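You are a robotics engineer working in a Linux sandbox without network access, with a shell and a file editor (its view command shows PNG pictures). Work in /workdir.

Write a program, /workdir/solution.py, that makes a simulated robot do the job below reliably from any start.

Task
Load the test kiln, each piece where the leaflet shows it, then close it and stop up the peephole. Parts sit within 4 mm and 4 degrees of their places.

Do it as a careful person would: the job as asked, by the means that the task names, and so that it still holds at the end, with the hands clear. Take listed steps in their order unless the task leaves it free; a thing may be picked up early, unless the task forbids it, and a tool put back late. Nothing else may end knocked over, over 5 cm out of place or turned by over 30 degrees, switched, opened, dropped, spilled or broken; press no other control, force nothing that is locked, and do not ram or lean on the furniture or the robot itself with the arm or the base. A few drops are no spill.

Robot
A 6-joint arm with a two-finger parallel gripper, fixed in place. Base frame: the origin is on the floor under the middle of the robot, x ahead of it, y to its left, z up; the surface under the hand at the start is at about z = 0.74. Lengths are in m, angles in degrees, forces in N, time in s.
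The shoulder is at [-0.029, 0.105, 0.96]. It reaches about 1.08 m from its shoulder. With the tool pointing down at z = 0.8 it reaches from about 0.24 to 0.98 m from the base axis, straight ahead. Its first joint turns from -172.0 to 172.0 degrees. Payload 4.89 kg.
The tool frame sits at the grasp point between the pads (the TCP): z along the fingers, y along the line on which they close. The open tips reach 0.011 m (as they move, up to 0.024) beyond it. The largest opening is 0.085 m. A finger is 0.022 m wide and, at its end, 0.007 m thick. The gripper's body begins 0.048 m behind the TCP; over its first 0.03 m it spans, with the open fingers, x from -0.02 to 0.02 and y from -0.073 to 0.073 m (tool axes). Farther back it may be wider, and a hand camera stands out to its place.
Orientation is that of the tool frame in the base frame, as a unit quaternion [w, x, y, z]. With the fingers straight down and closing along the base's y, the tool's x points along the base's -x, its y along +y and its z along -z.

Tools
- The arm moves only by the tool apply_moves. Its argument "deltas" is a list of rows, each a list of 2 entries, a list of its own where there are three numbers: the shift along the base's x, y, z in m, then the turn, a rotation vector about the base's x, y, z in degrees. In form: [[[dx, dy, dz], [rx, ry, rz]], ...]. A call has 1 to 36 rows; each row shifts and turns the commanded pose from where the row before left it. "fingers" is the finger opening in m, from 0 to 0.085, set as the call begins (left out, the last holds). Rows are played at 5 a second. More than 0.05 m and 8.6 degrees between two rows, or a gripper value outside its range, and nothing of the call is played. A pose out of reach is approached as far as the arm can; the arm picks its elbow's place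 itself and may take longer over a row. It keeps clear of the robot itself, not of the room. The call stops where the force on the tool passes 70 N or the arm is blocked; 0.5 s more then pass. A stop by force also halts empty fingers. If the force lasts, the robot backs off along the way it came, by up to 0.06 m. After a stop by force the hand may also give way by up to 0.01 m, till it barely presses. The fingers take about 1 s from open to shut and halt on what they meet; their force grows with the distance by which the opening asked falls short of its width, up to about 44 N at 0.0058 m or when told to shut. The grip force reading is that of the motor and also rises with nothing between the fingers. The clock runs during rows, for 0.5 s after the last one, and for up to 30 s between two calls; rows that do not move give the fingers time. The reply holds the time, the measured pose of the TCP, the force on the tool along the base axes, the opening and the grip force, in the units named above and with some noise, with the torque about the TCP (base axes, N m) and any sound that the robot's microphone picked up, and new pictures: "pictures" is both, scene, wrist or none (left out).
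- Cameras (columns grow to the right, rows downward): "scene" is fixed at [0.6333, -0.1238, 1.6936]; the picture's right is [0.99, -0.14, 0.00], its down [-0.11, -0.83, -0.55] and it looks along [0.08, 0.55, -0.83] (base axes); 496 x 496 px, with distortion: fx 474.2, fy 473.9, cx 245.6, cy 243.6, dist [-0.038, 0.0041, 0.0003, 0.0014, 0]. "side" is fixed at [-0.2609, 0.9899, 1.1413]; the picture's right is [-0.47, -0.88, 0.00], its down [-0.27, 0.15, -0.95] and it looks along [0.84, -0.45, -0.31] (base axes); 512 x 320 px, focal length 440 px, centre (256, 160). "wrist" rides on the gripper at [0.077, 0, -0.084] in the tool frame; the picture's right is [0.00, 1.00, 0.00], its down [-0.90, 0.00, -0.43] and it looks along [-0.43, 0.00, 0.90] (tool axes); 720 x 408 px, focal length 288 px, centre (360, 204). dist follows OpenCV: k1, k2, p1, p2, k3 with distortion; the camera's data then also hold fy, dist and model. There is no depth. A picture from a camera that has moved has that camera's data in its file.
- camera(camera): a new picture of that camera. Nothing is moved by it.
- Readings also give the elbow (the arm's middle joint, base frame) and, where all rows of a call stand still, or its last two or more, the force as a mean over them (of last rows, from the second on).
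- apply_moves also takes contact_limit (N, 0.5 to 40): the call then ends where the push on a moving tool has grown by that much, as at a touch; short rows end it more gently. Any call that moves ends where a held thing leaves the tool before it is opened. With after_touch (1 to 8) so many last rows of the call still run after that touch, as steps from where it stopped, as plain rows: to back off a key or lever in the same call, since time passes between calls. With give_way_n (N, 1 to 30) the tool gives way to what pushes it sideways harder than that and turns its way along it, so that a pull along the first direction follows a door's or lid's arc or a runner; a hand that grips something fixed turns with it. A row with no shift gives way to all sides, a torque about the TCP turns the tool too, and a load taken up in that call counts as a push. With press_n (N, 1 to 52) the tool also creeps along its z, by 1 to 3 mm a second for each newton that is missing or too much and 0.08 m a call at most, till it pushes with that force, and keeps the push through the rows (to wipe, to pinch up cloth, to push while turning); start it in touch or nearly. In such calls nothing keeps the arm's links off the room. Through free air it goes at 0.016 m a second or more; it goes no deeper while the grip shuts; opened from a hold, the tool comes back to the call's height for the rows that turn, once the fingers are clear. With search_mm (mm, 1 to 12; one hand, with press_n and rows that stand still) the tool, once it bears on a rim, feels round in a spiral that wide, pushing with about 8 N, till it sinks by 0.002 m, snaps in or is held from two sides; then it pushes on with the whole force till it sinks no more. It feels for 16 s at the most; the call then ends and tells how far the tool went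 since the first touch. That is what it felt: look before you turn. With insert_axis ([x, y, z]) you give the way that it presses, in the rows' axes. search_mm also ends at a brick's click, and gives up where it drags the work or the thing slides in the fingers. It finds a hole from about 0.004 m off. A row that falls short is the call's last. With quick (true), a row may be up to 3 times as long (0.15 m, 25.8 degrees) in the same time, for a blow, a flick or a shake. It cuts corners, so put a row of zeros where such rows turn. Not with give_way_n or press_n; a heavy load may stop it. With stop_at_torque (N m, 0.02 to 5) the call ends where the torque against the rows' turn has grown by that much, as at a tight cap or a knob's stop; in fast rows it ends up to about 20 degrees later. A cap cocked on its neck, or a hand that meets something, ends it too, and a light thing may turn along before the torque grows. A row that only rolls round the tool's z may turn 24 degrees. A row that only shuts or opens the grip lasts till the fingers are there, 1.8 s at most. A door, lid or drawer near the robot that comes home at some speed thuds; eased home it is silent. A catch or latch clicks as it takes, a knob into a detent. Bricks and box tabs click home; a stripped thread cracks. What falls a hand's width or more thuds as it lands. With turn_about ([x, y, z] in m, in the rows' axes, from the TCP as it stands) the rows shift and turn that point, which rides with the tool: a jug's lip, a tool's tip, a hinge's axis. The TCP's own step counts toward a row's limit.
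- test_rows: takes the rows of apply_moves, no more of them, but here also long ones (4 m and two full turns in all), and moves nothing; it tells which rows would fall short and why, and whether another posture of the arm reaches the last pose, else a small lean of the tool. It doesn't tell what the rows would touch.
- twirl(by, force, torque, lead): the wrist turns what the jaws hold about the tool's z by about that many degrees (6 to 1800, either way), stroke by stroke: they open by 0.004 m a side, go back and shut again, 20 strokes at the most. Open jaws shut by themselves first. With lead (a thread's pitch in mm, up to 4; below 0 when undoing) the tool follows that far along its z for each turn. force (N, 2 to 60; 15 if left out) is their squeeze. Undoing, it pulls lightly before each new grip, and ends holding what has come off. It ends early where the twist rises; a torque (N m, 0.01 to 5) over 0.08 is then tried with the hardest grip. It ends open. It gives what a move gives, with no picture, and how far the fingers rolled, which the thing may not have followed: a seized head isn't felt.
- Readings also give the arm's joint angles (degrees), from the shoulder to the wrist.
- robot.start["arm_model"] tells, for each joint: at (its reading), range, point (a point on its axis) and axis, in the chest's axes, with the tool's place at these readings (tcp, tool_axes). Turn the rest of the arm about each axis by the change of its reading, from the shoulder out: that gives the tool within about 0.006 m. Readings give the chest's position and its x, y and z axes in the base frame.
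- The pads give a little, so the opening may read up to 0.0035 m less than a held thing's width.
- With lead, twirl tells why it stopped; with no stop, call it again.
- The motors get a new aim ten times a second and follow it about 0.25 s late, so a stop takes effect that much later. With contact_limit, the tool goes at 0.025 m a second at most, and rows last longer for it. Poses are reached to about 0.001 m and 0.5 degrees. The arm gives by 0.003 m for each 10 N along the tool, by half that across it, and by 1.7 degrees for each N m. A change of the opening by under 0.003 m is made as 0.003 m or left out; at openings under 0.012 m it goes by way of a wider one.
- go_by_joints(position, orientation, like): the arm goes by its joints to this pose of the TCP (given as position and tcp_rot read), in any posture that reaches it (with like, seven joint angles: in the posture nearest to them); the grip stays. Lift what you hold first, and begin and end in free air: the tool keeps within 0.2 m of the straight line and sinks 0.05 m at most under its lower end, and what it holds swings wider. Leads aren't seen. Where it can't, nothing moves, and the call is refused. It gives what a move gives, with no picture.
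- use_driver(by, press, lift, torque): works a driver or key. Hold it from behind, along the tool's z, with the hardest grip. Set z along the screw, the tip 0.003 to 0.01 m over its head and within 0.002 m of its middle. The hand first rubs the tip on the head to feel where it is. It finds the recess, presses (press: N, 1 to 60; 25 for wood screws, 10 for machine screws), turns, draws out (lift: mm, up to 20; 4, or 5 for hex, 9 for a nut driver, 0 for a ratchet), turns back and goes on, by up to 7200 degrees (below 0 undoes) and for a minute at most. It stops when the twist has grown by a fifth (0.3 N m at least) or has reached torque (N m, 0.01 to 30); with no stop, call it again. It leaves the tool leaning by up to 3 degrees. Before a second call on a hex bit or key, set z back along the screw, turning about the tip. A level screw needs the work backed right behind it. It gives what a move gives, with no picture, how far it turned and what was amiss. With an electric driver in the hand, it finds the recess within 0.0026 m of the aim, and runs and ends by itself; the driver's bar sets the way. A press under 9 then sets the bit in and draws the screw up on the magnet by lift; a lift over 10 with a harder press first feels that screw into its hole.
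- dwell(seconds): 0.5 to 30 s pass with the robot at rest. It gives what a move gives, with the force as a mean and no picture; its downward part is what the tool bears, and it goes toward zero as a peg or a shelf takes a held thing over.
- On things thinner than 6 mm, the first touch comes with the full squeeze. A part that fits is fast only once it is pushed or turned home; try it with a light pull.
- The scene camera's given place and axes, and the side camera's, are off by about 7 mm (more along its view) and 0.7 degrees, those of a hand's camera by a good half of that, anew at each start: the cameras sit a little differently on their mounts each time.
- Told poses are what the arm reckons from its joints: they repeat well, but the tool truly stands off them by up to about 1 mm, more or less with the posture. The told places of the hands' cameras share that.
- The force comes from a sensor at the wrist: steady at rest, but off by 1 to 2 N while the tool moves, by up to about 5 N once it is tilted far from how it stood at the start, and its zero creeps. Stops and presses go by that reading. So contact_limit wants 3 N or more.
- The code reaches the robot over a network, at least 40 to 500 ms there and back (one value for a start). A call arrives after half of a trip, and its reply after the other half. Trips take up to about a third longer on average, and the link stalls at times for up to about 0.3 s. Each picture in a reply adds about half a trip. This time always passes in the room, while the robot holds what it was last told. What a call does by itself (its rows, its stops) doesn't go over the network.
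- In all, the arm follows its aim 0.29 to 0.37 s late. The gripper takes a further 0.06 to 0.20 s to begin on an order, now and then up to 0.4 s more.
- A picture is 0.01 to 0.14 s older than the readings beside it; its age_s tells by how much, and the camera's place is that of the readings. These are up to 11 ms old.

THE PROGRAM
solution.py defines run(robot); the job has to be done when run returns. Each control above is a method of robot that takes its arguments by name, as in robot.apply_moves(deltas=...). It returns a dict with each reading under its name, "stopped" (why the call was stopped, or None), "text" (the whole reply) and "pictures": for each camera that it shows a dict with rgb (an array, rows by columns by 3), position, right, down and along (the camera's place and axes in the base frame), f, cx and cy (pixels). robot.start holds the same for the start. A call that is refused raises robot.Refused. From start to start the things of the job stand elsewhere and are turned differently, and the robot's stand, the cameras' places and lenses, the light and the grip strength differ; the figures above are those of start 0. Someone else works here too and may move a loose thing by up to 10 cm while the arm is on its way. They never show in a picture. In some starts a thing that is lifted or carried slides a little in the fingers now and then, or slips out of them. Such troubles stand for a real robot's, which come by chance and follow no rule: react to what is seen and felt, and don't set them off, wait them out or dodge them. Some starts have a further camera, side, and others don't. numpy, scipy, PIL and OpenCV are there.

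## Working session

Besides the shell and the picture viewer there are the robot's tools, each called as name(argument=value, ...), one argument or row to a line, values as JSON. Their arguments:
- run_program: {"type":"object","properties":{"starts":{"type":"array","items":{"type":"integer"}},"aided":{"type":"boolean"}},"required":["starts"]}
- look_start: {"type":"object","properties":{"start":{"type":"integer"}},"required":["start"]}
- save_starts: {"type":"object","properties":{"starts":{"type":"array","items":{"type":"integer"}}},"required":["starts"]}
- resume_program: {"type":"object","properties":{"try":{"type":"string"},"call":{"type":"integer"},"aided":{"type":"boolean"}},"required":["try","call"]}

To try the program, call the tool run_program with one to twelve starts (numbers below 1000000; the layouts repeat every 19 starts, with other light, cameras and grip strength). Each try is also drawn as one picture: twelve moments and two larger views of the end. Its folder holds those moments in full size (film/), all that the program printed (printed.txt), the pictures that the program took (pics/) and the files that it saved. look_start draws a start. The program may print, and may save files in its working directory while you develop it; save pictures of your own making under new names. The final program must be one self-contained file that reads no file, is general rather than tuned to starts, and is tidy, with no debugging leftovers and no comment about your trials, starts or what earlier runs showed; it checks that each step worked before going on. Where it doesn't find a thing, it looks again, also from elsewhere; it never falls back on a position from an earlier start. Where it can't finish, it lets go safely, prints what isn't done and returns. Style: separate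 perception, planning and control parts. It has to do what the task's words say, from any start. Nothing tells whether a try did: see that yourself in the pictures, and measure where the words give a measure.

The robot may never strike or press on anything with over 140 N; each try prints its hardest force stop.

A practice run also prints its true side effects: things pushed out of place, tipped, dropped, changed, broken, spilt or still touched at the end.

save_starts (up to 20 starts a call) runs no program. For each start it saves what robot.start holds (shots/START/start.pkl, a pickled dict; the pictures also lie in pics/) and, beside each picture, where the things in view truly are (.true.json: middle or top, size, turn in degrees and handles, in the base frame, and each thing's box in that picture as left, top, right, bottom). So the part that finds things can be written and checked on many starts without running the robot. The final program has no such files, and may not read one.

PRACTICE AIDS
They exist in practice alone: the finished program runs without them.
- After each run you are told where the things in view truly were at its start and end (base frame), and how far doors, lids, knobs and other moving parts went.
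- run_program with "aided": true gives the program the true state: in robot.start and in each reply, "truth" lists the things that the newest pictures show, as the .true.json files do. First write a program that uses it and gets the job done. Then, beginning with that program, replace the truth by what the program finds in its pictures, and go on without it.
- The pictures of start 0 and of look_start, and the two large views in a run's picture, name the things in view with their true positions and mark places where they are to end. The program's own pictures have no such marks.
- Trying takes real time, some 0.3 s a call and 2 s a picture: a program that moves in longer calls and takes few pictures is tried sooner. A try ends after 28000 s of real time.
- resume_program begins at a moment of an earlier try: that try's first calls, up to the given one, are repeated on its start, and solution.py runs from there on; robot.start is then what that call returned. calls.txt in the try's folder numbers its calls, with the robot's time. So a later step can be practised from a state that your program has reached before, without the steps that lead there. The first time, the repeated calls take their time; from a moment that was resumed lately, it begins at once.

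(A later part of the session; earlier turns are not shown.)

```bash
cd /workdir; cat src/h_job.py; cat dev/hook.py
```

```text
class Loader:
    """Does the leaflet's steps one after the other, checks each, and mends what goes wrong."""

    MOST_ATTEMPTS = 8   # for one step
    MOST_MOVES = 10     # for one step, with those that clear its way
    SQUEEZE = 8 * MM

    # Outlooks over the table, in the kiln's frame: x, y, heading, distance, lean.
    ROUND = [(-0.3, 0.17, 10, 0.46, 22), (-0.4, -0.16, 0, 0.42, 3), (0, -0.17, 0, 0.42, 3),
             (0.4, -0.16, 0, 0.42, 3), (0.33, 0.15, -10, 0.46, 22), (0, 0.2, 0, 0.47, 24)]
    SECOND_ROUND = [(-0.2, 0.1, -40, 0.42, 5), (-0.5, 0.1, 30, 0.42, 15), (-0.35, -0.15, 70, 0.42, 0),
                    (0, -0.15, 70, 0.42, 0), (0, -0.15, -70, 0.42, 0), (0.35, -0.15, -70, 0.42, 0),
                    (0.5, 0.1, -30, 0.42, 15), (0.2, 0.1, 40, 0.42, 5)]

    def __init__(self, robot):
        self.arm = Arm(robot)
        self.kinematics = Kinematics(robot.start)
        self.scene = self.planner = self.hold = self.doubted = None

    def work(self):
        self.survey()
        attempts, step = Counter(), STEPS[0]
        while attempts[step] < self.MOST_ATTEMPTS:
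            try:
                self.regain()
                step = self.scene.next_step()
                if step is None or step.covers:
                    self.check_kiln(step)
                if step is None:
                    return
                self.load(step)
            except Trouble as trouble:
                print(f"{step.shape.name if step else 'last check'}: {trouble}")
            attempts[step] += 1
        raise Trouble("too many attempts")

    def withdraw(self):
        """Let go of anything still held where it is borne, and take the hand clear."""
        if self.hold and self.is_holding():
            self.arm.feel(shift((self.scene.level - self.arm.aim[2, 3]) * Z) @ self.arm.aim, 5)
            self.arm.set_fingers(self.hold.width + PLACE_ROOM)
        if self.scene and self.arm.aim[2, 3] < self.scene.level + 0.25:
            self.arm.feel(shift(0.1 * Z) @ self.arm.aim, 10)

    # ---- getting about and looking

    def go(self, pose, opening=WIDEST_OPENING):
        held = self.hold and self.hold.thing
        poses = None if pose is None else self.planner.route(self.arm.aim, pose, opening, held)
        if poses is None:
            raise Trouble("there is no clear way")
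        if held:
            self.arm.follow(poses, 0.03)
        else:
            self.arm.follow(poses, 0.045, fingers=float(opening))

    def look_from(self, outlooks):
        """Pictures from those of the outlooks (target, heading, distance, lean) that can be got to."""
        views = []
        for outlook in outlooks:
            try:
                self.go(self.planner.outlook(*outlook))
                views.append(self.arm.look())
            except Trouble as trouble:
                print(f"an outlook is left out: {trouble}")
        return views

    def over_table(self, outlooks):
        kiln = self.scene.kiln.pose
        return [(apply(kiln, (x, y, 0)), bearing(kiln[:, 1]) + heading, distance, lean)
                for x, y, heading, distance, lean in outlooks]

    def around(self, point, distance=0.3, veer=35, lean=8):
        """Two outlooks on a point, from the kiln's front left and front right."""
        return [(point, bearing(self.scene.kiln.pose[:, 1]) + side, distance, lean) for side in (-veer, veer)]

    def kiln_guesses(self):
        """Places at which to look for the kiln: what the fixed cameras suggest, then all round."""
        pictures, hand = self.arm.robot.start["pictures"], self.arm.pose[:3, 3]
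        for name in ("scene", "side"):
            if name in pictures:
                yield from (kiln for _, kiln in guess_kiln(View(pictures[name], Lens(pictures[name])), hand))
        for veer in (0, 25, -25):
            yield Thing(KILN, turn((bearing(hand) + veer) * Z) @ standing_at(0.7, 0, TABLE_Z, 0))

    def find_kiln(self):
        """Find the kiln base and calibrate the hand's camera on it; gives the views of it."""
        for guess in self.kiln_guesses():
            self.scene = Scene(guess)
            self.planner = Planner(self.kinematics, self.scene)
            self.arm.lens.mount = np.eye(4)
            views = self.look_from([(guess.middle, bearing(guess.middle), 0.38, 0)])
            found = views and guess_kiln(views[0], self.arm.pose[:3, 3])
            note('kiln', [round(support, 2) for support, _ in found])
            support, kiln = max(found, key=lambda entry: entry[0], default=(0, None))
            if support < 0.9 * LIKELY:
                continue
            kiln = self.scene.kiln = face_front(kiln, views)
            views += self.look_from((kiln.middle, bearing(kiln.pose[:, 1]) + veer, 0.28, lean)
                                    for veer, lean in ((-135, -15), (-65, 0), (65, 0), (135, -15)))
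            kiln = self.scene.kiln = face_front(calibrate(kiln, views), views)
            note('calibrated', [round(edge_support(kiln, view)[0], 2) for view in views])
            if len(views) > 2 and np.mean([edge_support(kiln, view)[0] for view in views]) > LIKELY:
                return views
        self.scene = None
        raise Trouble("the kiln is nowhere to be seen")

    def survey(self):
        views = self.find_kiln()
        self.arm.lens.grey = measure_grey(self.scene.kiln, views)
        views += self.look_from(self.over_table(self.ROUND))
        self.scene.kiln = calibrate(self.scene.kiln, views)
        self.scene.take_stock(views)
        note('survey', self.scene.kiln.pose[:3, 3].round(4), round(bearing(self.scene.kiln.pose[:, 0]), 2), len(views), len(self.scene.pieces), len(self.scene.cards), scene=self.scene)
        if self.scene.missing:
            self.search()

    def search(self):
        """Look for missing pieces: where they were last, then over the table, then from other sides."""
        spots = [(*piece.middle[:2], self.scene.level + 0.04) for piece in self.scene.lost]
        rounds = [self.around(np.array(spot), 0.33) for spot in spots]
        for outlooks in rounds + [self.over_table(self.SECOND_ROUND), self.over_table(self.ROUND)]:
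            views = self.look_from(outlooks)
            if views:
                self.scene.find_missing(views)
            if not self.scene.missing:
                break
        self.scene.lost = []

    def regain(self):
        """After a setback, put down what is still in the fingers and find what has gone astray."""
        if self.hold and self.is_holding():
            self.set_aside()
        elif self.hold:
            self.scene.lost.append(self.hold.thing.moved(self.arm.pose))
            self.hold = None
        if self.scene.lost:
            self.search()

    def check_kiln(self, step):
        """See that the steps before this one (None: all steps) still hold, as far as they lie open."""
        views = self.look_from(self.around(self.scene.kiln.middle + (0.04 if step else 0.09) * Z))
        for piece in filter(None, map(self.scene.placed, STEPS)):
            if not self.planner.without(piece).in_the_way(piece) and self.scene.doubts(piece, views):
                self.scene.sight(piece, self.near_views(piece), 0.5 * LIKELY)
        if self.scene.next_step() is not step:
            raise Trouble("something in the kiln is out of place")

    def near_views(self, piece):
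        """Pictures of a piece from near by, from either side and from the front."""
        distance = 0.16 + piece.shape.radius
        views = self.look_from([*self.around(piece.middle, distance, 55, 10),
                                (piece.middle, bearing(self.scene.kiln.pose[:, 1]), distance, 28)])
        if not views:
            raise Trouble(f"the {piece.shape.name} cannot be looked at")
        return views

    # ---- handling

    def is_holding(self):
        return self.arm.opening > self.hold.width - 0.7 * self.SQUEEZE

    def load(self, step):
        """Bring a piece to a step's place, and see that it is there."""
        if not self.scene.piece_for(step):
            self.search()
        for _ in range(self.MOST_MOVES):
            if self.scene.placed(step):
                note('placed', step.shape.name, (offset(self.scene.placed(step), self.scene.target(step)) / (MM, 1)).round(1))
                return
            piece, target = self.scene.piece_for(step), self.scene.target(step)
            if not piece:
                raise Trouble("it is nowhere to be seen")
            move = self.planner.next_move(piece, target)
            if not move:
                self.scene.replace(piece, None)
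                raise Trouble("no grip serves")
            final = (offset(Thing(step.shape, move.target), target) < step.slack).all()
            note('move', move.piece.shape.name, round(move.cost, 1), round(move.grip.cost, 1), self.kinematics.joints(move.pick).round(), '' if final else 'relay')
            try:
                if self.pick(move):
                    self.put(move.target, step.engagement if final else 0.0)
            except Trouble:
                if not self.hold:
                    self.planner.shunned.append(move.pick)
                raise

    def pick(self, move):
        """Take a piece up; False if it isn't quite where it was believed, so that a new plan is due.

        A piece that looks wrong in the fingers is let go and measured again, once for each step.
        """
        piece, width, step = move.piece, move.grip.width, self.scene.next_step()
        way = self.planner.without(piece).way_out(piece)
        out, hover = shift(way), shift(unit(way) * min(length(way), HOVER))
        self.go(out @ move.pick, width + PICK_ROOM)
        if length(way) > HOVER:
            self.arm.follow([hover @ move.pick])
        seen = self.scene.sight(piece, [self.arm.look()])
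        if not seen or (offset(seen, piece.pose) > (5 * MM, 4)).any() or self.scene.next_step() is not step:
            self.arm.follow([out @ move.pick])
            if seen:
                return False
            raise Trouble(f"the {piece.shape.name} is not where it was")
        tool = aligned(seen, piece.pose).pose @ inverse(piece.pose) @ move.pick
        self.arm.follow([hover @ tool])
        met = self.arm.feel(tool, 6) > 2.5 * MM
        if not met:
            self.arm.set_fingers(width - self.SQUEEZE)
            note('grip', round(self.arm.opening / MM, 1), self.arm.reading['finger_force'], self.arm.reading['wrist_force'], ((self.arm.pose - tool)[:3, 3] / MM).round(1))
        if met or abs(self.arm.opening - width + MM) > 4.5 * MM:
            self.scene.replace(seen, None)
            self.let_go(width + PICK_ROOM, out @ tool)
            raise Trouble("the fingers met something" if met else "the fingers did not shut on the piece")
        hold = Hold(Thing(piece.shape, inverse(move.grip.tool)), width)
        if hold.watch(self.arm.look(), self.scene.without(seen).things) < LIKELY and self.doubted is not step:
            self.doubted = step
            self.let_go(width + PICK_ROOM, out @ tool)
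            return False
        self.scene.pieces.remove(seen)
        self.hold = hold
        self.arm.follow([out @ tool])
        return True

    def put(self, target, engagement=0.0):
        """Set the held piece down at a pose, let go once it is borne there, and see how it sits."""
        piece, width = Thing(self.hold.thing.shape, target), self.hold.width
        way = self.planner.way_out(piece)
        out, sideways = shift(way), way[2] == 0
        self.go(out @ target @ inverse(self.hold.thing.pose), width)
        for attempt in range(3):
            self.hold.watch(self.arm.look(), self.scene.things)
            if not self.is_holding():
                raise Trouble("the piece has slipped out")
            tool = target @ inverse(self.hold.thing.pose)
            self.arm.follow([out @ tool])
            short = self.arm.feel(tool, 8 if engagement else 5, 8 * MM, engagement)
            if sideways and attempt > 0 and short > 3.5 * MM:
                self.arm.feel_round(-way)
                short = (self.arm.pose - tool)[:3, 3] @ unit(way)
            note('touch', round(short / MM, 1), self.arm.reading['wrist_force'], round(self.arm.opening / MM, 1), ((self.arm.pose - tool)[:3, 3] @ target[:3, :3] / MM).round(1))
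            if short < (3.5 * MM if sideways or attempt == 0 else 0.01):
                break
            self.arm.follow([shift(way - short * unit(way)) @ self.arm.aim])
        else:
            raise Trouble("the piece does not go home")
        if sideways:
            self.arm.ease(tool, apply(target, PEG_MIDDLE))
        self.hold = None
        self.scene.pieces.append(piece)
        self.let_go(width + PLACE_ROOM, shift(way - short * unit(way)) @ self.arm.aim)
        if sideways:
            self.square(piece, tool, width, way)
        elif not self.scene.sight(piece, [self.arm.look()]):
            raise Trouble(f"the {piece.shape.name} is not as it was put")

    def let_go(self, opening, retreat):
        """Open the fingers a little, and wide once the hand has drawn back."""
        self.arm.set_fingers(opening)
        self.arm.follow([retreat])
        self.arm.set_fingers(WIDEST_OPENING)

    def square(self, bung, tool, width, way):
        """The bung can roll about its peg as it is let go; if it has, grip it again where it sits."""
        target = bung.pose
        for _ in range(self.MOST_ATTEMPTS):
            views = self.near_views(bung)
            bung = self.scene.sight(bung, views)
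            if not bung:
                raise Trouble("the bung is not as it was put")
            seated = refine(bung, views, self.scene.without(bung).things, IN_PEEPHOLE, target @ shift(PEG_MIDDLE))
            aside = (apply(inverse(target) @ seated.pose, PEG_MIDDLE) - PEG_MIDDLE)[0]
            note('square', round(aside / MM, 1), (turn_between(target, seated.pose) @ target[:3, :3]).round(1), ((seated.middle - apply(target, BUNG.middle)) @ target[:3, :3] / MM).round(1), len(views), thing=seated)
            if abs(turn_between(target, seated.pose) @ target[:3, 1]) < 1.3:
                return
            again = shift(aside * target[:3, 0]) @ tool
            self.go(shift(way) @ again, width + PICK_ROOM)
            if self.arm.feel(again, 6) < 2.5 * MM:
                self.arm.set_fingers(width - self.SQUEEZE)
                self.arm.ease(again, apply(target, PEG_MIDDLE))
            self.let_go(width + PLACE_ROOM, shift(way) @ self.arm.aim)

    def set_aside(self):
        """Put the held piece on a free place on the table."""
        grip = Grip(inverse(self.hold.thing.pose), self.hold.width, 0)
        move = self.planner.aside(self.hold.thing.moved(self.arm.pose), [(0, grip, self.arm.pose)])
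        if not move:
            raise Trouble("there is no place to put it down")
        self.put(move.target)


def run(robot):
    loader = Loader(robot)
    try:
        loader.work()
        print("The kiln is loaded and closed, and the peephole is stopped.")
    except Trouble as trouble:
        steps = loader.scene.open_steps() if loader.scene else STEPS
        print(f"Given up ({trouble}). Not in place: {', '.join(step.shape.name for step in steps)}.")
        try:
            loader.withdraw()
        except Trouble as further:
            print(f"The hand could not be taken clear: {further}")

# ---- dev hook
import pickle, traceback, time
_notes = []
def note(*a, thing=None, scene=None):
    _notes.append((_L.n, len(_L.shots) - 1, ' '.join(map(str, a)), thing and (thing.shape.name, thing.pose), scene and [(t.shape.name, t.pose) for t in scene.things]))
class _Log:
    def __init__(s, robot): s._r = robot; s.start = robot.start; s.Refused = robot.Refused; s.shots = []; s.last = robot.start; s.n = 0; s.calls = []
    def __getattr__(s, name):
        f = getattr(s._r, name)
        def call(**kw):
            r = f(**kw); s.n += 1
            if 'position' in r: s.last = r
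            s.calls.append((s.n, name, kw, {k: v for k, v in r.items() if k != 'pictures'}))
            if r.get('stopped') and 'contact_limit' not in kw or 'sound' in r: note('!!', r.get('stopped'), r.get('sound'))
            for cam, p in (r.get('pictures') or {}).items():
                s.shots.append(dict(cam=cam, pic=p, n=s.n, r={k: s.last[k] for k in ('position', 'tcp_rot', 'gripper_width', 't')}, truth=r.get('truth')))
            return r
        return call
_run = run
_print = print
def print(*a): note('PRINT', *a); _print(*a)
_Arm_init = Arm.__init__
def _init(self, robot): _Arm_init(self, robot); _L.lens = self.lens
Arm.__init__ = _init
def run(robot):
    global _L
    _L = _Log(robot); t0 = time.process_time()
    try: _run(_L)
    except Exception: note(traceback.format_exc()); _print(traceback.format_exc()[-400:])
    finally:
        note('cpu', round(time.process_time() - t0), 'sim', _L.last['t'], 'pictures', len(_L.shots))
        for s in _L.shots: s['pic'] = {**s['pic'], 'rgb': None}
        pickle.dump(dict(start={k: v for k, v in robot.start.items() if k != 'pictures'}, shots=_L.shots, notes=_notes, calls=_L.calls, mount=_L.lens.mount, seat=_L.lens.seat, grey=_L.lens.grey), open('log.pkl', 'wb'))
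        open('notes.txt', 'w').write('\n'.join(f'{n} p{i} {t}' for n, i, t, _, _ in _notes) + '\n')
```

```bash
cd /workdir; cat src/c_view.py
```

```text
# ======================================================================================
# Perception
# ======================================================================================

class Thing:
    """A shape at a pose."""

    def __init__(self, shape, pose):
        self.shape, self.pose = shape, pose

    @property
    def middle(self):
        return apply(self.pose, self.shape.middle)

    @property
    def corners(self):
        return apply(self.pose, self.shape.corners)

    @property
    def shell(self):
        return apply(self.pose, self.shape.shell)

    @property
    def bottom(self):
        return self.corners[:, 2].min()

    @property
    def top(self):
        return self.corners[:, 2].max()

    def moved(self, change):
        return Thing(self.shape, change @ self.pose)


def aligned(thing, pose):
    """The same thing, described by the one of its like poses that lies nearest to this pose."""
    ahead = thing.pose[:3, :3].T @ pose[:3, :2]
    yaw = bearing((ahead[0, 0] + ahead[1, 1], ahead[1, 0] - ahead[0, 1]))
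    if thing.shape.symmetry:
        yaw -= wrap(yaw, thing.shape.symmetry)
    return Thing(thing.shape, thing.pose @ turn(yaw * Z))


def offset(thing, pose):
    """How far a thing is from a pose: the distance of its middle, and the turn."""
    return np.array([length(thing.middle - apply(pose, thing.shape.middle)),
                     length(turn_between(aligned(thing, pose).pose, pose))])


def clearance(points, things, above=-np.inf):
    """The least gap, up to 0.05 m, between points and those parts of things that rise above a level."""
    gap = 0.05
    for thing in things:
        local = apply(inverse(thing.pose), points)
        for solid in thing.shape.bulk:
            near = ((local > solid.low - gap) & (local < solid.high + gap)).all(axis=1)
            if near.any() and apply(thing.pose, solid.corners)[:, 2].max() > above:
                gap = min(gap, solid.distance(local[near]).min())
    return gap


def can_clash(thing, other):
    """All shapes shut each other out, except that the bung goes into the wall section."""
    return (thing.shape, other.shape) != (BUNG, WALL)


def overlaps(thing, others):
    """Whether much of a thing would lie within the others."""
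    inner = thing.middle + 0.7 * (thing.shell - thing.middle)
    return clearance(inner, [other for other in others if can_clash(thing, other)]) < -2 * MM


def sample(image, pixels):
    """The image's values at (column, row) places, interpolated."""
    flat = (np.reshape(pixels, (-1, 2)) - 0.5).astype(np.float32)
    width = 1024
    padded = np.zeros((len(flat) // width + 1, width, 2), np.float32)
    padded.reshape(-1, 2)[:len(flat)] = flat
    values = cv2.remap(image, padded, None, cv2.INTER_LINEAR, borderMode=cv2.BORDER_REPLICATE)
    return values.reshape(-1, *image.shape[2:])[:len(flat)].reshape(*pixels.shape[:-1], *image.shape[2:])


class Lens:
    """A camera: its told seat on what carries it, how it truly sits there, and how grey looks to it."""

    def __init__(self, picture, carrier=np.eye(4)):
        told = shift(picture["position"])
        told[:3, :3] = Rotation.from_matrix(
            np.c_[picture["right"], picture["down"], picture["along"]]).as_matrix()
        self.seat = inverse(carrier) @ told
        self.mount = np.eye(4)
        self.grey = np.full(3, 110.0)


class View:
    """One picture with its camera; for the hand's camera also the tool's pose and opening."""

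    def __init__(self, picture, lens, tool=np.eye(4), opening=None):
        rgb = np.asarray(picture["rgb"])
        self.focal = np.array([picture["f"], picture.get("fy", picture["f"])])
        self.centre = np.array([picture["cx"], picture["cy"]])
        if picture.get("dist") is not None:
            matrix = np.vstack([np.c_[np.diag(self.focal), self.centre - 0.5], Z])
            rgb = cv2.undistort(rgb, matrix, np.asarray(picture["dist"], float))
        self.image = cv2.GaussianBlur(rgb.astype(np.float32), (0, 0), 0.7)
        self.size = np.array(rgb.shape[1::-1])
        self.lens, self.tool = lens, tool
        self.fingers = [] if opening is None else fingers(round(opening / MM))

    @property
    def camera(self):
        return self.tool @ self.lens.seat @ self.lens.mount

    @property
    def eye(self):
        return self.camera[:3, 3]

    def project(self, points):
        local = apply(inverse(self.camera), points)
        return local[..., :2] / np.maximum(local[..., 2:], 1e-3) * self.focal + self.centre

    def on_level(self, pixels, z):
        """Where the sight lines of pixels meet the level z (very far away if they don't)."""
        flat = (np.asarray(pixels, float) - self.centre) / self.focal
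        rays = np.concatenate([flat, np.ones_like(flat[..., :1])], axis=-1) @ self.camera[:3, :3].T
        return self.eye + rays * (z - self.eye[2]) / np.minimum(rays[..., 2:], -1e-3)

    def pixel_size(self, point):
        return max(apply(inverse(self.camera), point)[2], 0.03) / self.focal[0]

    def frames(self, pixels, border=3):
        return ((pixels > border) & (pixels < self.size - border)).all(axis=-1)

    def shows(self, points, others=()):
        """Which points lie in the picture, hidden neither by the fingers nor by other things."""
        seen = self.frames(self.project(points))
        blockers = [(self.tool, self.fingers, 1.2 * MM)] if self.fingers else []
        blockers += [(other.pose, other.shape.bulk, -0.8 * MM) for other in others]
        for pose, solids, margin in blockers:
            back = inverse(pose)
            local, eye = apply(back, points), apply(back, self.eye)
            for solid in solids:
                seen[seen] = ~solid.hides(local[seen], eye, margin)
        return seen

    def tint(self, colour):
        """How surely each pixel has this colour (0 to 1)."""
        hue, saturation, value = self.shades
        if colour == "pale":
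            return np.clip((value - 1.1) / 0.4, 0, 1) * (saturation < 0.48)
        if colour == "black":
            return np.clip((0.9 - value) / 0.35, 0, 1) * (saturation < 0.25)
        middle, tolerance, least, most = HUES[colour]
        return np.float32((np.abs(wrap(hue - middle)) < tolerance) & (saturation > least)
                          & (saturation < most) & (value > 0.25))

    def shades(self):
        return cv2.split(cv2.cvtColor(np.float32((self.image + 3) / self.lens.grey), cv2.COLOR_RGB2HSV))

    def clear(self):
        """1 for the pixels that look down past the fingers."""
        pixels = np.stack(np.meshgrid(*map(np.arange, self.size)), axis=-1)
        mask = np.float32(np.linalg.norm(self.on_level(pixels, TABLE_Z) - self.eye, axis=-1) < 2)
        for solid in self.fingers:
            outline = cv2.convexHull(np.int32(self.project(apply(self.tool, solid.corners)).clip(-5e3, 5e3)))
            cv2.fillConvexPoly(mask, outline, 0)
        return cv2.erode(mask, np.ones((7, 7)))

    def from_above(self, values, grid):
        """Pixel values laid out on a grid of level points; 0 where the view doesn't show them."""
        steps = np.c_[grid[0, 1] - grid[0, 0], grid[1, 0] - grid[0, 0], grid[0, 0] - self.eye]
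        matrix = np.vstack([np.c_[np.diag(self.focal), self.centre - 0.5], Z]) @ self.camera[:3, :3].T @ steps
        return cv2.warpPerspective(values * self.clear, matrix, grid.shape[1::-1],
                                   flags=cv2.INTER_LINEAR | cv2.WARP_INVERSE_MAP)

    def edge_maps(self):
        """How clear an edge runs through each pixel (0 to 1), for eight directions."""
        scale = self.image.mean(axis=2, keepdims=True) + 25
        across = cv2.Sobel(self.image, cv2.CV_32F, 1, 0) / 4 / scale
        down = cv2.Sobel(self.image, cv2.CV_32F, 0, 1) / 4 / scale
        xx, xy, yy = (across * across).sum(axis=2), (across * down).sum(axis=2), (down * down).sum(axis=2)
        strength = np.sqrt(xx + yy)
        clarity = strength / (strength + 0.12)
        direction = 0.5 * np.arctan2(2 * xy, xx - yy)
        return np.stack([cv2.GaussianBlur(clarity * np.cos(direction - k * np.pi / 8) ** 8, (0, 0), 0.8)
                         for k in range(8)])


class Outline:
    """The edges of a thing that a view should show, as points with their normals in the picture."""

    def __init__(self, thing, view, others=(), most=None):
        rows = thing.shape.edges
        eye = apply(inverse(thing.pose), view.eye)
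        sight = unit(eye - rows[:, :3])
        first, second = (sight * rows[:, 6:9]).sum(axis=1), (sight * rows[:, 9:12]).sum(axis=1)
        sharp = np.where(rows[:, 12] == BODY_EDGE, (rows[:, 6:9] * rows[:, 9:12]).sum(axis=1) < 0.6,
                         rows[:, 12] != ROUND_LIP)
        wanted = ((first > 0) != (second > 0)) | (sharp & (first > 0.12) & (second > 0.12))
        rows = rows[wanted & (np.abs((sight * rows[:, 3:6]).sum(axis=1)) < 0.93)]
        if most and len(rows) > most:
            rows = rows[np.linspace(0, len(rows) - 1, most).astype(int)]
        if len(thing.shape.solids) > 1:
            for solid in thing.shape.solids:
                rows = rows[~solid.hides(rows[:, :3], eye, -0.3 * MM)]
        whole = max(len(rows), 1)
        rows = rows[view.shows(apply(thing.pose, rows[:, :3]), others)]
        self.view, self.share = view, len(rows) / whole
        self.local, self.kinds = rows[:, :3], rows[:, 12]
        self.pixels = view.project(apply(thing.pose, self.local))
        ahead = view.project(apply(thing.pose, self.local + 0.1 * MM * rows[:, 3:6]))
        self.normals = unit(ahead - self.pixels)[:, ::-1] * (-1, 1)

    def match(self, reach):
        """Find the picture's edge near each point: its offset in pixels and its clarity (0 to 1)."""
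        steps = np.arange(-np.ceil(reach) - 2.5, np.ceil(reach) + 2.6, 0.5)
        across = self.pixels[:, None] + steps[:, None] * self.normals[:, None]
        beside = self.normals[:, None, ::-1] * (-1, 1)
        profile = sum(sample(self.view.image, across + side * beside) for side in (-1, 0, 1)) / 3
        step = np.linalg.norm(profile[:, 6:-2] - profile[:, 2:-6], axis=2)
        dip = 2 * ((profile[:, 8:] + profile[:, :-8]) / 2 - profile[:, 4:-4]).mean(axis=2).clip(0)
        strength = np.where(self.kinds[:, None] == PEN_LINE, dip, step)
        strength /= profile.mean(axis=(1, 2))[:, None] + 25
        before, here, after = strength[:, :-2], strength[:, 1:-1], strength[:, 2:]
        clarity = np.where((here >= before) & (here > after), here ** 2 / (here ** 2 + 0.07 ** 2), 0)
        offsets = steps[5:-5] + 0.25 * (before - after) / np.minimum(before - 2 * here + after, -1e-9)
        merit = clarity * np.sqrt(here) * np.exp(-0.5 * (steps[5:-5] / reach) ** 2)
        best = np.arange(len(merit)), merit.argmax(axis=1)
        return np.where(clarity[best] > 0, offsets[best], 0), clarity[best]

    def support(self):
        """How well the picture bears out each point (0 to 1)."""
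        offsets, clarity = self.match(1.5)
        return clarity * np.exp(-0.5 * (offsets / 0.9) ** 2)

    def misfit(self, pose):
        """How far the points move along their normals if the thing is at this pose."""
        return ((self.view.project(apply(pose, self.local)) - self.pixels) * self.normals).sum(axis=1)


def nudge(steps):
    """A small pose from three shifts in mm and three turns in degrees."""
    return shift(steps[:3] * MM) @ turn(steps[3:])


def solve_step(outlines, reach, misfits, amounts, spreads):
    """One robust least-squares step that brings outlines onto the edges of their pictures.

    `misfits(amounts)` gives the outlines' moves; `spreads` tell how far each amount may stray.
    """
    offsets, clarity = np.concatenate([outline.match(reach) for outline in outlines], axis=1)
    now = misfits(amounts)
    slopes = np.stack([(misfits(amounts + 0.01 * axis) - now) / 0.01 for axis in np.eye(len(amounts))], 1)
    stiffness = np.diag(2.0 / np.square(spreads))
    change = np.zeros(len(amounts))
    for scale in (reach, reach / 2, reach / 4, reach / 4):
        weights = clarity / (1 + ((offsets - now - slopes @ change) / max(scale, 0.4)) ** 2)
        weighted = slopes.T * weights
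        change = np.linalg.solve(weighted @ slopes + stiffness,
                                 weighted @ (offsets - now) - stiffness @ amounts)
    return amounts + change


# How far a fit may stray along and about each axis (mm, degrees).
STANDING = np.array([30, 30, 0.5, 0.01, 0.01, 30])
PERCHED = np.array([10, 10, 6, 6, 6, 10])
IN_FINGERS = np.array([6, 1, 4, 1, 8, 1])
ASKEW = np.array([6, 1, 6, 3, 8, 5])
IN_PEEPHOLE = np.array([2, 2, 1, 2, 10, 1])


def refine(thing, views, others=(), spreads=STANDING, axes=None, reaches=(4, 3, 2, 1.5)):
    """Fit a thing to the edges in the views; the spreads hold along the given axes, else the base's."""
    pivot = shift(thing.middle) if axes is None else axes

    def pose_for(amounts):
        return pivot @ nudge(amounts) @ inverse(pivot) @ thing.pose

    amounts = np.zeros(6)
    for reach in reaches:
        outlines = [Outline(Thing(thing.shape, pose_for(amounts)), view, others) for view in views]
        outlines = [outline for outline in outlines if len(outline.local) > 5]
        if outlines:
            amounts = solve_step(
                outlines, reach,
                lambda tried: np.concatenate([o.misfit(pose_for(tried)) for o in outlines]),
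                amounts, spreads)
    return Thing(thing.shape, pose_for(amounts))


def edge_support(thing, view, others=()):
    """The share of a thing's expected edges that the picture has, and the share in view at all."""
    outline = Outline(thing, view, others)
    return (float(outline.support().mean()), outline.share) if len(outline.local) >= 10 else (0.0, 0.0)


def search(thing, view, extent, swing, others=(), plane=np.eye(4)):
    """The best of a grid of shifts (up to `extent`) and turns (up to `swing`) in a frame's x-y plane."""
    step = 1.6 * view.pixel_size(thing.middle)
    shifts = level_grid(extent, extent, step).reshape(-1, 3) @ plane[:3, :3].T
    turns = 1 + 2 * int(np.ceil(np.radians(swing) * thing.shape.radius / (1.5 * step)))
    best, best_merit = thing, 0
    for angle in np.linspace(-swing, swing, turns):
        pose = turn(angle * plane[:3, 2], thing.middle) @ thing.pose
        outline = Outline(Thing(thing.shape, pose), view, others, most=150)
        if len(outline.local) < 10:
            continue
        pixels = view.project(apply(pose, outline.local) + shifts[:, None])
        columns, rows = pixels.astype(int).clip(0, view.size - 1).transpose(2, 0, 1)
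        bins = np.round(np.arctan2(*outline.normals.T[::-1]) * 8 / np.pi).astype(int) % 8
        merits = (view.edge_maps[bins, rows, columns] * view.frames(pixels)).mean(axis=1)
        if merits.max() > best_merit:
            best, best_merit = Thing(thing.shape, shift(shifts[merits.argmax()]) @ pose), merits.max()
    return best


def calibrate(kiln, views):
    """Fit the kiln base and the hand camera's seat on its mount together; gives the base."""
    lens = views[0].lens
    spreads = np.array([100, 100, 3, 0.01, 0.01, 30, 5, 5, 9, 0.8, 0.8, 0.8])

    def adopt(amounts):
        lens.mount = nudge(amounts[6:])
        return Thing(KILN, kiln.pose @ nudge(amounts[:6]))

    def misfits(amounts):
        pose = adopt(amounts).pose
        return np.concatenate([outline.misfit(pose) for outline in outlines])

    amounts = np.zeros(12)
    views = [view for view in views if Outline(kiln, view).share > 0.3]
    fits = [refine(search(adopt(amounts), view, 0.025, 2), [view], (), PERCHED) for view in views]
    for reach in (5, 4, 3, 2, 1.5):
        outlines = [Outline(fit, view) for fit, view in zip(fits, views)]
        amounts = solve_step(outlines, reach, misfits, amounts, spreads)
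        fits = [adopt(amounts)] * len(views)
    return adopt(amounts)


def guess_kiln(view, hand):
    """Guesses at the kiln base with their edge support, best first: evenly bright squares of its
    size, in darker surroundings, on the side of the robot where the hand is."""
    cell, half = 0.006, 200
    axis = np.arange(-half, half + 1) * cell
    grid = np.stack([*np.meshgrid(axis, axis), np.full((len(axis),) * 2, LEDGE * MM)], axis=-1)
    light = np.log(view.image.mean(axis=2) + 20)
    guesses = []
    for yaw in range(0, 90, 6):
        points = apply(standing_at(0, 0, TABLE_Z, yaw), grid)
        pixels = view.project(points)
        flat = sample(light, pixels)
        core, near, wide = (cv2.blur(flat, (size, size)) for size in (27, 35, 43))
        ring = (wide * 43 ** 2 - near * 35 ** 2) / (43 ** 2 - 35 ** 2)
        merit = core - ring - 0.7 * np.sqrt(np.abs(cv2.blur(flat ** 2, (27, 27)) - core ** 2))
        distance = np.linalg.norm(points[..., :2], axis=-1)
        behind = unit(points[..., :2]) @ unit(hand[:2]) < 0
        merit[~view.frames(pixels, 10) | (distance > 1.1) | (distance < 0.3) | behind] = -1
        peaks = (merit >= cv2.dilate(merit, np.ones((21, 21)))) & (merit > 0.1)
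        guesses += [(value, *point[:2], yaw) for value, point in zip(merit[peaks], points[peaks])]
    kept = []
    for value, x, y, yaw in sorted(guesses, reverse=True):
        if len(kept) < 4 and all(length(other.pose[:2, 3] - (x, y)) > 0.08 for _, _, other in kept):
            rough = [search(Thing(KILN, standing_at(x, y, TABLE_Z, yaw + more)), view, 0.02, 9)
                     for more in (0, 90)]
            supports = [edge_support(refine(kiln, [view], (), PERCHED), view)[0] for kiln in rough]
            kept.append((value * max(supports), max(supports), refine(rough[np.argmax(supports)], [view])))
    return [entry[1:] for entry in sorted(kept, key=lambda entry: -entry[0])]


def face_front(kiln, views):
    """Turn the square base by quarter turns until its red arrow marks the front."""
    def merit(pose):
        spots = apply(pose, FRONT_ARROW + MM * np.array([(0, 0, 0), (3, 2, 0), (-3, 2, 0)]))
        redness = [0.0]
        for view in views:
            if view.shows(spots, [Thing(KILN, pose)]).all():
                red, green, blue = (sample(view.image, view.project(spots)) / view.lens.grey).T + 0.05
                redness.append(np.median(np.log(2 * red / (green + blue))))
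        marks = np.mean([edge_support(Thing(KILN, pose), view)[0] for view in views])
        return np.mean(sorted(redness)[-3:]) + 3 * marks + 0.3 * pose[:2, 1] @ unit(pose[:2, 3])

    return Thing(KILN, max((kiln.pose @ turn(yaw * Z) for yaw in (0, 90, 180, 270)), key=merit))


def measure_grey(kiln, views):
    """How the table around the kiln looks to the camera."""
    points = apply(kiln.pose, level_grid(0.3, 0.15, 0.01)).reshape(-1, 3)
    seen = [sample(view.image, view.project(points[view.shows(points, [kiln])])) for view in views]
    return np.median(np.vstack(seen), axis=0) + 3


def table_ends(kiln, pieces, views):
    """Where the table ends, along the kiln's x: at the first long edges left and right of the pieces."""
    local = level_grid(1, 0.15, 2 * MM) - 0.05 * Y
    grid, across = apply(kiln.pose, local), 4 * MM * kiln.pose[:3, 0]
    total = count = 0
    for view in views:
        left, right = (sample(view.image, view.project(grid + side * across)) for side in (-1, 1))
        step = np.linalg.norm(left - right, axis=2) / (left.mean(axis=2) + 25)
        seen = view.from_above(1, grid)
        total, count = total + seen * step / (step + 0.12), count + seen
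    clarity = np.median(total / np.maximum(count, 1), axis=0)
    clarity -= cv2.blur(clarity[None], (41, 1))[0]
    taken = apply(inverse(kiln.pose), np.vstack([thing.corners for thing in (kiln, *pieces)]))[:, 0]
    ends = []
    for side in (-1, 1):
        outward = side * local[0, :, 0]
        beyond = outward > min((side * taken).max(), 0.9)
        ends.append(side * outward[beyond & (clarity >= 0.65 * clarity[beyond].max())].min())
        note('end', ends[-1].round(3))
    return ends


def colour_support(thing, view, others=()):
    """The share of a thing's coloured faces that shows that colour, less the share around it."""
    shape, tint = thing.shape, view.tint(thing.shape.colour)
    points, normals = apply(thing.pose, shape.skin[:, :3]), shape.skin[:, 3:] @ thing.pose[:3, :3].T
    points = points[(unit(view.eye - points) * normals).sum(axis=1) > 0.3]
    points = points[view.shows(points, others)]
    if len(points) < 3:
        return 0.5
    inside = sample(tint, view.project(points)).mean()
    if shape.colour not in HUES:
        return float(inside)
    pixels = view.project(thing.corners).clip(-5e3, 5e3)
    body = cv2.fillConvexPoly(np.zeros(tint.shape, np.uint8), cv2.convexHull(np.int32(pixels)), 1)
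    ring = cv2.dilate(body, np.ones((19, 19))) > cv2.dilate(body, np.ones((7, 7)))
    return float(max(0, inside - tint[ring].sum() / max(ring.sum(), 1)))


def likeness(thing, views, others=()):
    """How well the views bear out a thing, from 0 to 1."""
    total = weight = 0.0
    for view in views:
        edges, share = edge_support(thing, view, others)
        if share > 0.15:
            total += share ** 2 * edges * min(1.0, 1.6 * colour_support(thing, view, others))
            weight += share ** 2
    return total / max(weight, 0.1)


@functools.cache
def footprint(shape, yaw, cell):
    """A filter that answers to the shape's coloured section, turned by yaw, in bare surroundings."""
    half = max(np.linalg.norm(solid.corners[:, :2], axis=1).max() for solid in shape.tinted) + 7 * cell
    points = apply(turn(-yaw * Z), level_grid(half, half, cell, shape.level))
    gap = np.min([solid.distance(points) for solid in shape.tinted], axis=0)
    inside, around = gap <= 0, (gap > 2 * cell) & (gap < 6 * cell)
    return np.float32(inside / inside.sum() - around / around.sum())


def spots(shape, views, area):
    """Rough poses at which the views agree on the shape's colour, likeliest first."""
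    frame, half_x, half_y = area
    cell = float(np.clip(shape.radius / 20, 2 * MM, 6 * MM))
    grid = apply(frame, level_grid(half_x, half_y, cell, shape.level))
    evidence = (sum(view.from_above(view.tint(shape.colour), grid) for view in views)
                / np.maximum(sum(view.from_above(1, grid) for view in views), 1))
    merits = np.stack([cv2.filter2D(evidence, -1, footprint(shape, yaw, cell), borderType=cv2.BORDER_CONSTANT)
                       for yaw in shape.yaws])
    best, yaws = merits.max(axis=0), np.take(shape.yaws, merits.argmax(axis=0))
    best[best < cv2.dilate(best, np.ones((15, 15)))] = 0
    while best.max() > 0.12:
        row, column = peak = np.unravel_index(best.argmax(), best.shape)
        best[max(row - 10, 0):row + 11, max(column - 10, 0):column + 11] = 0
        yield shift(grid[peak] - shape.level * Z - frame[:3, 3]) @ frame @ turn(yaws[peak] * Z)


def settle(guess, views, others=(), extent=8 * MM, swing=12):
    """Fit a standing thing near a guess: coarsely in the best view, then finely in all that show it."""
    shares = np.array([Outline(guess, view, others, most=100).share for view in views])
    if shares.max() < 0.15:
        return guess
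    best = views[np.argmax(shares ** 2 / [view.pixel_size(guess.middle) for view in views])]
    rough = search(guess, best, extent, swing if guess.shape.symmetry else 0, others)
    return refine(rough, [view for view, share in zip(views, shares) if share > 0.1], others, reaches=(3, 2, 1.5))


def face_peephole(wall, views, others=()):
    """Turn the wall section by quarter turns to fit its handles and peephole; also gives by what margin."""
    def merit(thing):
        outlines = [Outline(thing, view, others) for view in views]
        return sum(np.where(outline.kinds == PAINT_EDGE, 1.0, 0.3) @ (outline.support() - 0.2)
                   for outline in outlines if len(outline.local))

    turned = [Thing(WALL, wall.pose @ turn(yaw * Z)) for yaw in (0, 90, 180, 270)]
    merits = np.array([merit(thing) for thing in turned])
    return turned[merits.argmax()], np.diff(np.sort(merits))[-1]


def find(shape, views, area, others=(), count=6):
    """Things of this shape that stand in the area, as (likeness, thing), likeliest first."""
    found = []
    free = (pose for pose in spots(shape, views, area) if not overlaps(Thing(shape, pose), others))
    for pose in itertools.islice(free, count):
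        for flip in (0, 180) if shape is BUNG else (0,):
            thing = settle(Thing(shape, pose @ turn(flip * Z)), views, others,
                           max(8 * MM, shape.radius / 8), 45 if shape is LID else 12)
            if shape is WALL:
                thing = face_peephole(thing, views, others)[0]
            if not overlaps(thing, others):
                found.append((likeness(thing, views, others), thing))
    return sorted(found, key=lambda entry: -entry[0])
```

```bash
cd /workdir; cat dev/t33.py dev/t34.py dev/t38.py dev/mkexp.py; ls runs | tail -20; ls runs/027_start104
```

```text
# offline planner on the surveyed scene of each layout
exec(open('/workdir/dev/lib.py').read())
RUNS={}
for d in sorted(glob.glob('/workdir/runs/01[56]_start*')+glob.glob('/workdir/runs/023_start*')): RUNS[int(d.split('start')[1])%19]=d.split('/')[-1]
def layout(n):
    R=Run(RUNS[n]);sc=Scene(R.scene[0]);sc.pieces=true_things(n);sc.cards=[t for t in R.scene if t.shape in(LEAFLET,PLAN_CARD)]
    c=np.vstack([t.corners for t in (sc.kiln,*sc.pieces)]);sc.table=Solid(np.vstack([c*(1,1,0),c*(1,1,0)+2*Z]));sc.ends=(-.596,.596)
    return sc,Planner(Kinematics(R.start),sc),quat_pose(R.start)
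def step(sc,P,st,here):
    out=''
    for i in range(10):
        if sc.placed(st): return out,here
        t1=time.time();m=P.next_move(sc.piece_for(st),sc.target(st))
        if m is None: return out+' NONE',None
        t=m.piece;Q=P.without(t);held=Thing(t.shape,inverse(m.grip.tool));e=Thing(t.shape,m.target)
        a,b=shift(Q.way_out(t))@m.pick,shift(Q.way_out(e))@m.target@m.grip.tool
        r0=P.route(here,a,m.grip.width+PICK_ROOM);r=Q.route(a,b,m.grip.width,held);here=b
        if r0 is None or r is None: return out+' NOROUTE',None
        def right(p,h): return apply(inverse(sc.kiln.pose),np.vstack([hand_at(p,m.grip.width+PICK_ROOM,h),P.kinematics.forearm(p)]))[:,0].max()-.596
        o=max(max(right(p,None) for p in r0),max(right(p,held) for p in r))
        if m.cost>6 or i or o>-.01 or t.shape is not st.shape: out+=' %sc%.1f g%.1f%s(%.0fs)'%('' if t.shape is st.shape else '['+t.shape.name+']',m.cost,m.grip.cost,' o%.0f'%(o/MM) if o>-.01 else '',time.time()-t1)
        sc.replace(t,e)
    return out+' LOOP',None
def play(sc,P,here):
    out=''
    while here is not None and (st:=sc.next_step()):
        o,here=step(sc,P,st,here)
        if o: out+=' | '+st.shape.name[:4]+o
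    return out
if __name__=='__main__' and sys.argv[0].endswith('t33.py'):
  for n in map(int,sys.argv[1:]):
    t0=time.time();o=play(*layout(n));print(n,round(time.time()-t0),o,flush=True)
# pieces shoved to random places up to 10 cm away: is there a plan, and how near the wall does it go?
exec(open('/workdir/dev/t33.py').read())
rng=np.random.default_rng(int(sys.argv[1]));T=time.time();cnt=Counter()
while time.time()-T<float(sys.argv[2]):
    n=rng.integers(19);sc,P,here=layout(n);k=rng.integers(13)
    for st in STEPS[:k]: sc.replace(sc.piece_for(st),Thing(st.shape,sc.target(st)))
    st=STEPS[k];p=sc.piece_for(st);a=rng.uniform(0,360)
    q=p.moved(shift(apply(turn(a*Z),rng.uniform(.05,.1)*X))@turn(rng.uniform(-20,20)*Z,p.middle))
    c=apply(inverse(sc.kiln.pose),q.corners)
    if abs(c[:,0]).max()>.59 or c[:,1].min()<-.215 or clearance(q.shell,sc.without(p).things)<.008: continue
    if len(sys.argv)>3 and c[:,0].max()<.53: continue
    sc.replace(p,q);o,here=step(sc,P,st,here);cnt[here is None]+=1
    if here is None or ' o' in o and ' o-' not in o: print(n,st.shape.name,apply(inverse(sc.kiln.pose),q.middle)[:2].round(3),round(length(q.middle[:2]-P.kinematics.hub[:2]),2),o,flush=True)
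print(cnt)
# how far out do pieces stand, and how far can each be fetched from (any turn)?
exec(open('/workdir/dev/t33.py').read())
far={}
for n in range(19):
    sc,P,here=layout(n)
    for p in sc.pieces: far.setdefault(p.shape.name,[]).append(round(length(p.middle[:2]-P.kinematics.hub[:2]),2))
sc,P,here=layout(0);sc.ends=(-9,9);sc.cards=[];sc.pieces=[];sc.kiln=sc.kiln.moved(shift(5*X))
for s in SITES:
    out=[]
    for yaw in range(0,91,15):
        for r in np.arange(1.2,.8,-.01):
            if P.picks(Thing(s,standing_at(.06+r,0,TABLE_Z,yaw))): break
        out.append(round(float(r),2))
    print(s.name,len(grips(s)),sorted(far[s.name])[-5:],out)
# python dev/mkexp.py RUN CALL exp.py : solution.py = sources + state of that run at that call + the experiment
exec(open('/workdir/dev/lib.py').read())
R=Run(sys.argv[1]);call=int(sys.argv[2]);T=[[t.shape.name,t.pose] for t in R.scene];held=None
for n in R.notes:
    if n[0]<=call and n[3] and n[2].startswith('sight'):
        nm,p=n[3];same=[t for t in T if t[0]==nm];last=held if held and held[0]==nm else min(same,key=lambda t:length((t[1]-p)[:3,3]));last[1]=p;cur=last;held=None
    if n[0]<=call and n[2].startswith('hold'): held=cur
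src=''.join(open(f).read() for f in sorted(glob.glob('/workdir/src/*.py')))
src+=f'''
STATE=dict(things={[(a,p.tolist()) for a,p in T]},seat={R.lens.seat.tolist()},mount={R.mount.tolist()},grey={R.grey.tolist()},model={R.start['arm_model']},chest={R.start['chest position']})
def restore(robot):
    names={{s.name:s for s in [KILN,LEAFLET,PLAN_CARD]+[st.shape for st in STEPS]}}
    L=Loader.__new__(Loader);L.arm=Arm.__new__(Arm);a=L.arm;a.robot=robot;a.reading=robot.start;a.aim=a.pose;a.lens=Lens.__new__(Lens)
    a.lens.seat,a.lens.mount,a.lens.grey=map(np.array,(STATE['seat'],STATE['mount'],STATE['grey']))
    L.kinematics=Kinematics({{'arm_model':STATE['model'],'chest position':STATE['chest']}});T=[Thing(names[n],np.array(p)) for n,p in STATE['things']]
    L.scene=s=Scene(T[0]);s.cards=[t for t in T if t.shape in(LEAFLET,PLAN_CARD)];s.pieces=[t for t in T[1:] if t not in s.cards]
    c=np.vstack([apply(s.kiln.pose,rectangle((-500,500),(-270,150),0))])*(1,1,0);s.table=Solid(np.vstack([c,c+2*Z]));L.planner=Planner(L.kinematics,s);L.hold=None
    return L
def note(*a,**k): pass
'''+open(sys.argv[3]).read()
open('/workdir/solution.py','w').write(src)
025_start39
025_start41
025_start43
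025_start46
025_start52
026_start13
026_start15
026_start6
027_start100
027_start101
027_start102
027_start103
027_start104
027_start105
027_start106
027_start107
027_start108
027_start109
027_start110
027_start111
calls.txt
film
film.png
log.pkl
notes.txt
pics
printed.txt
solution.py
```

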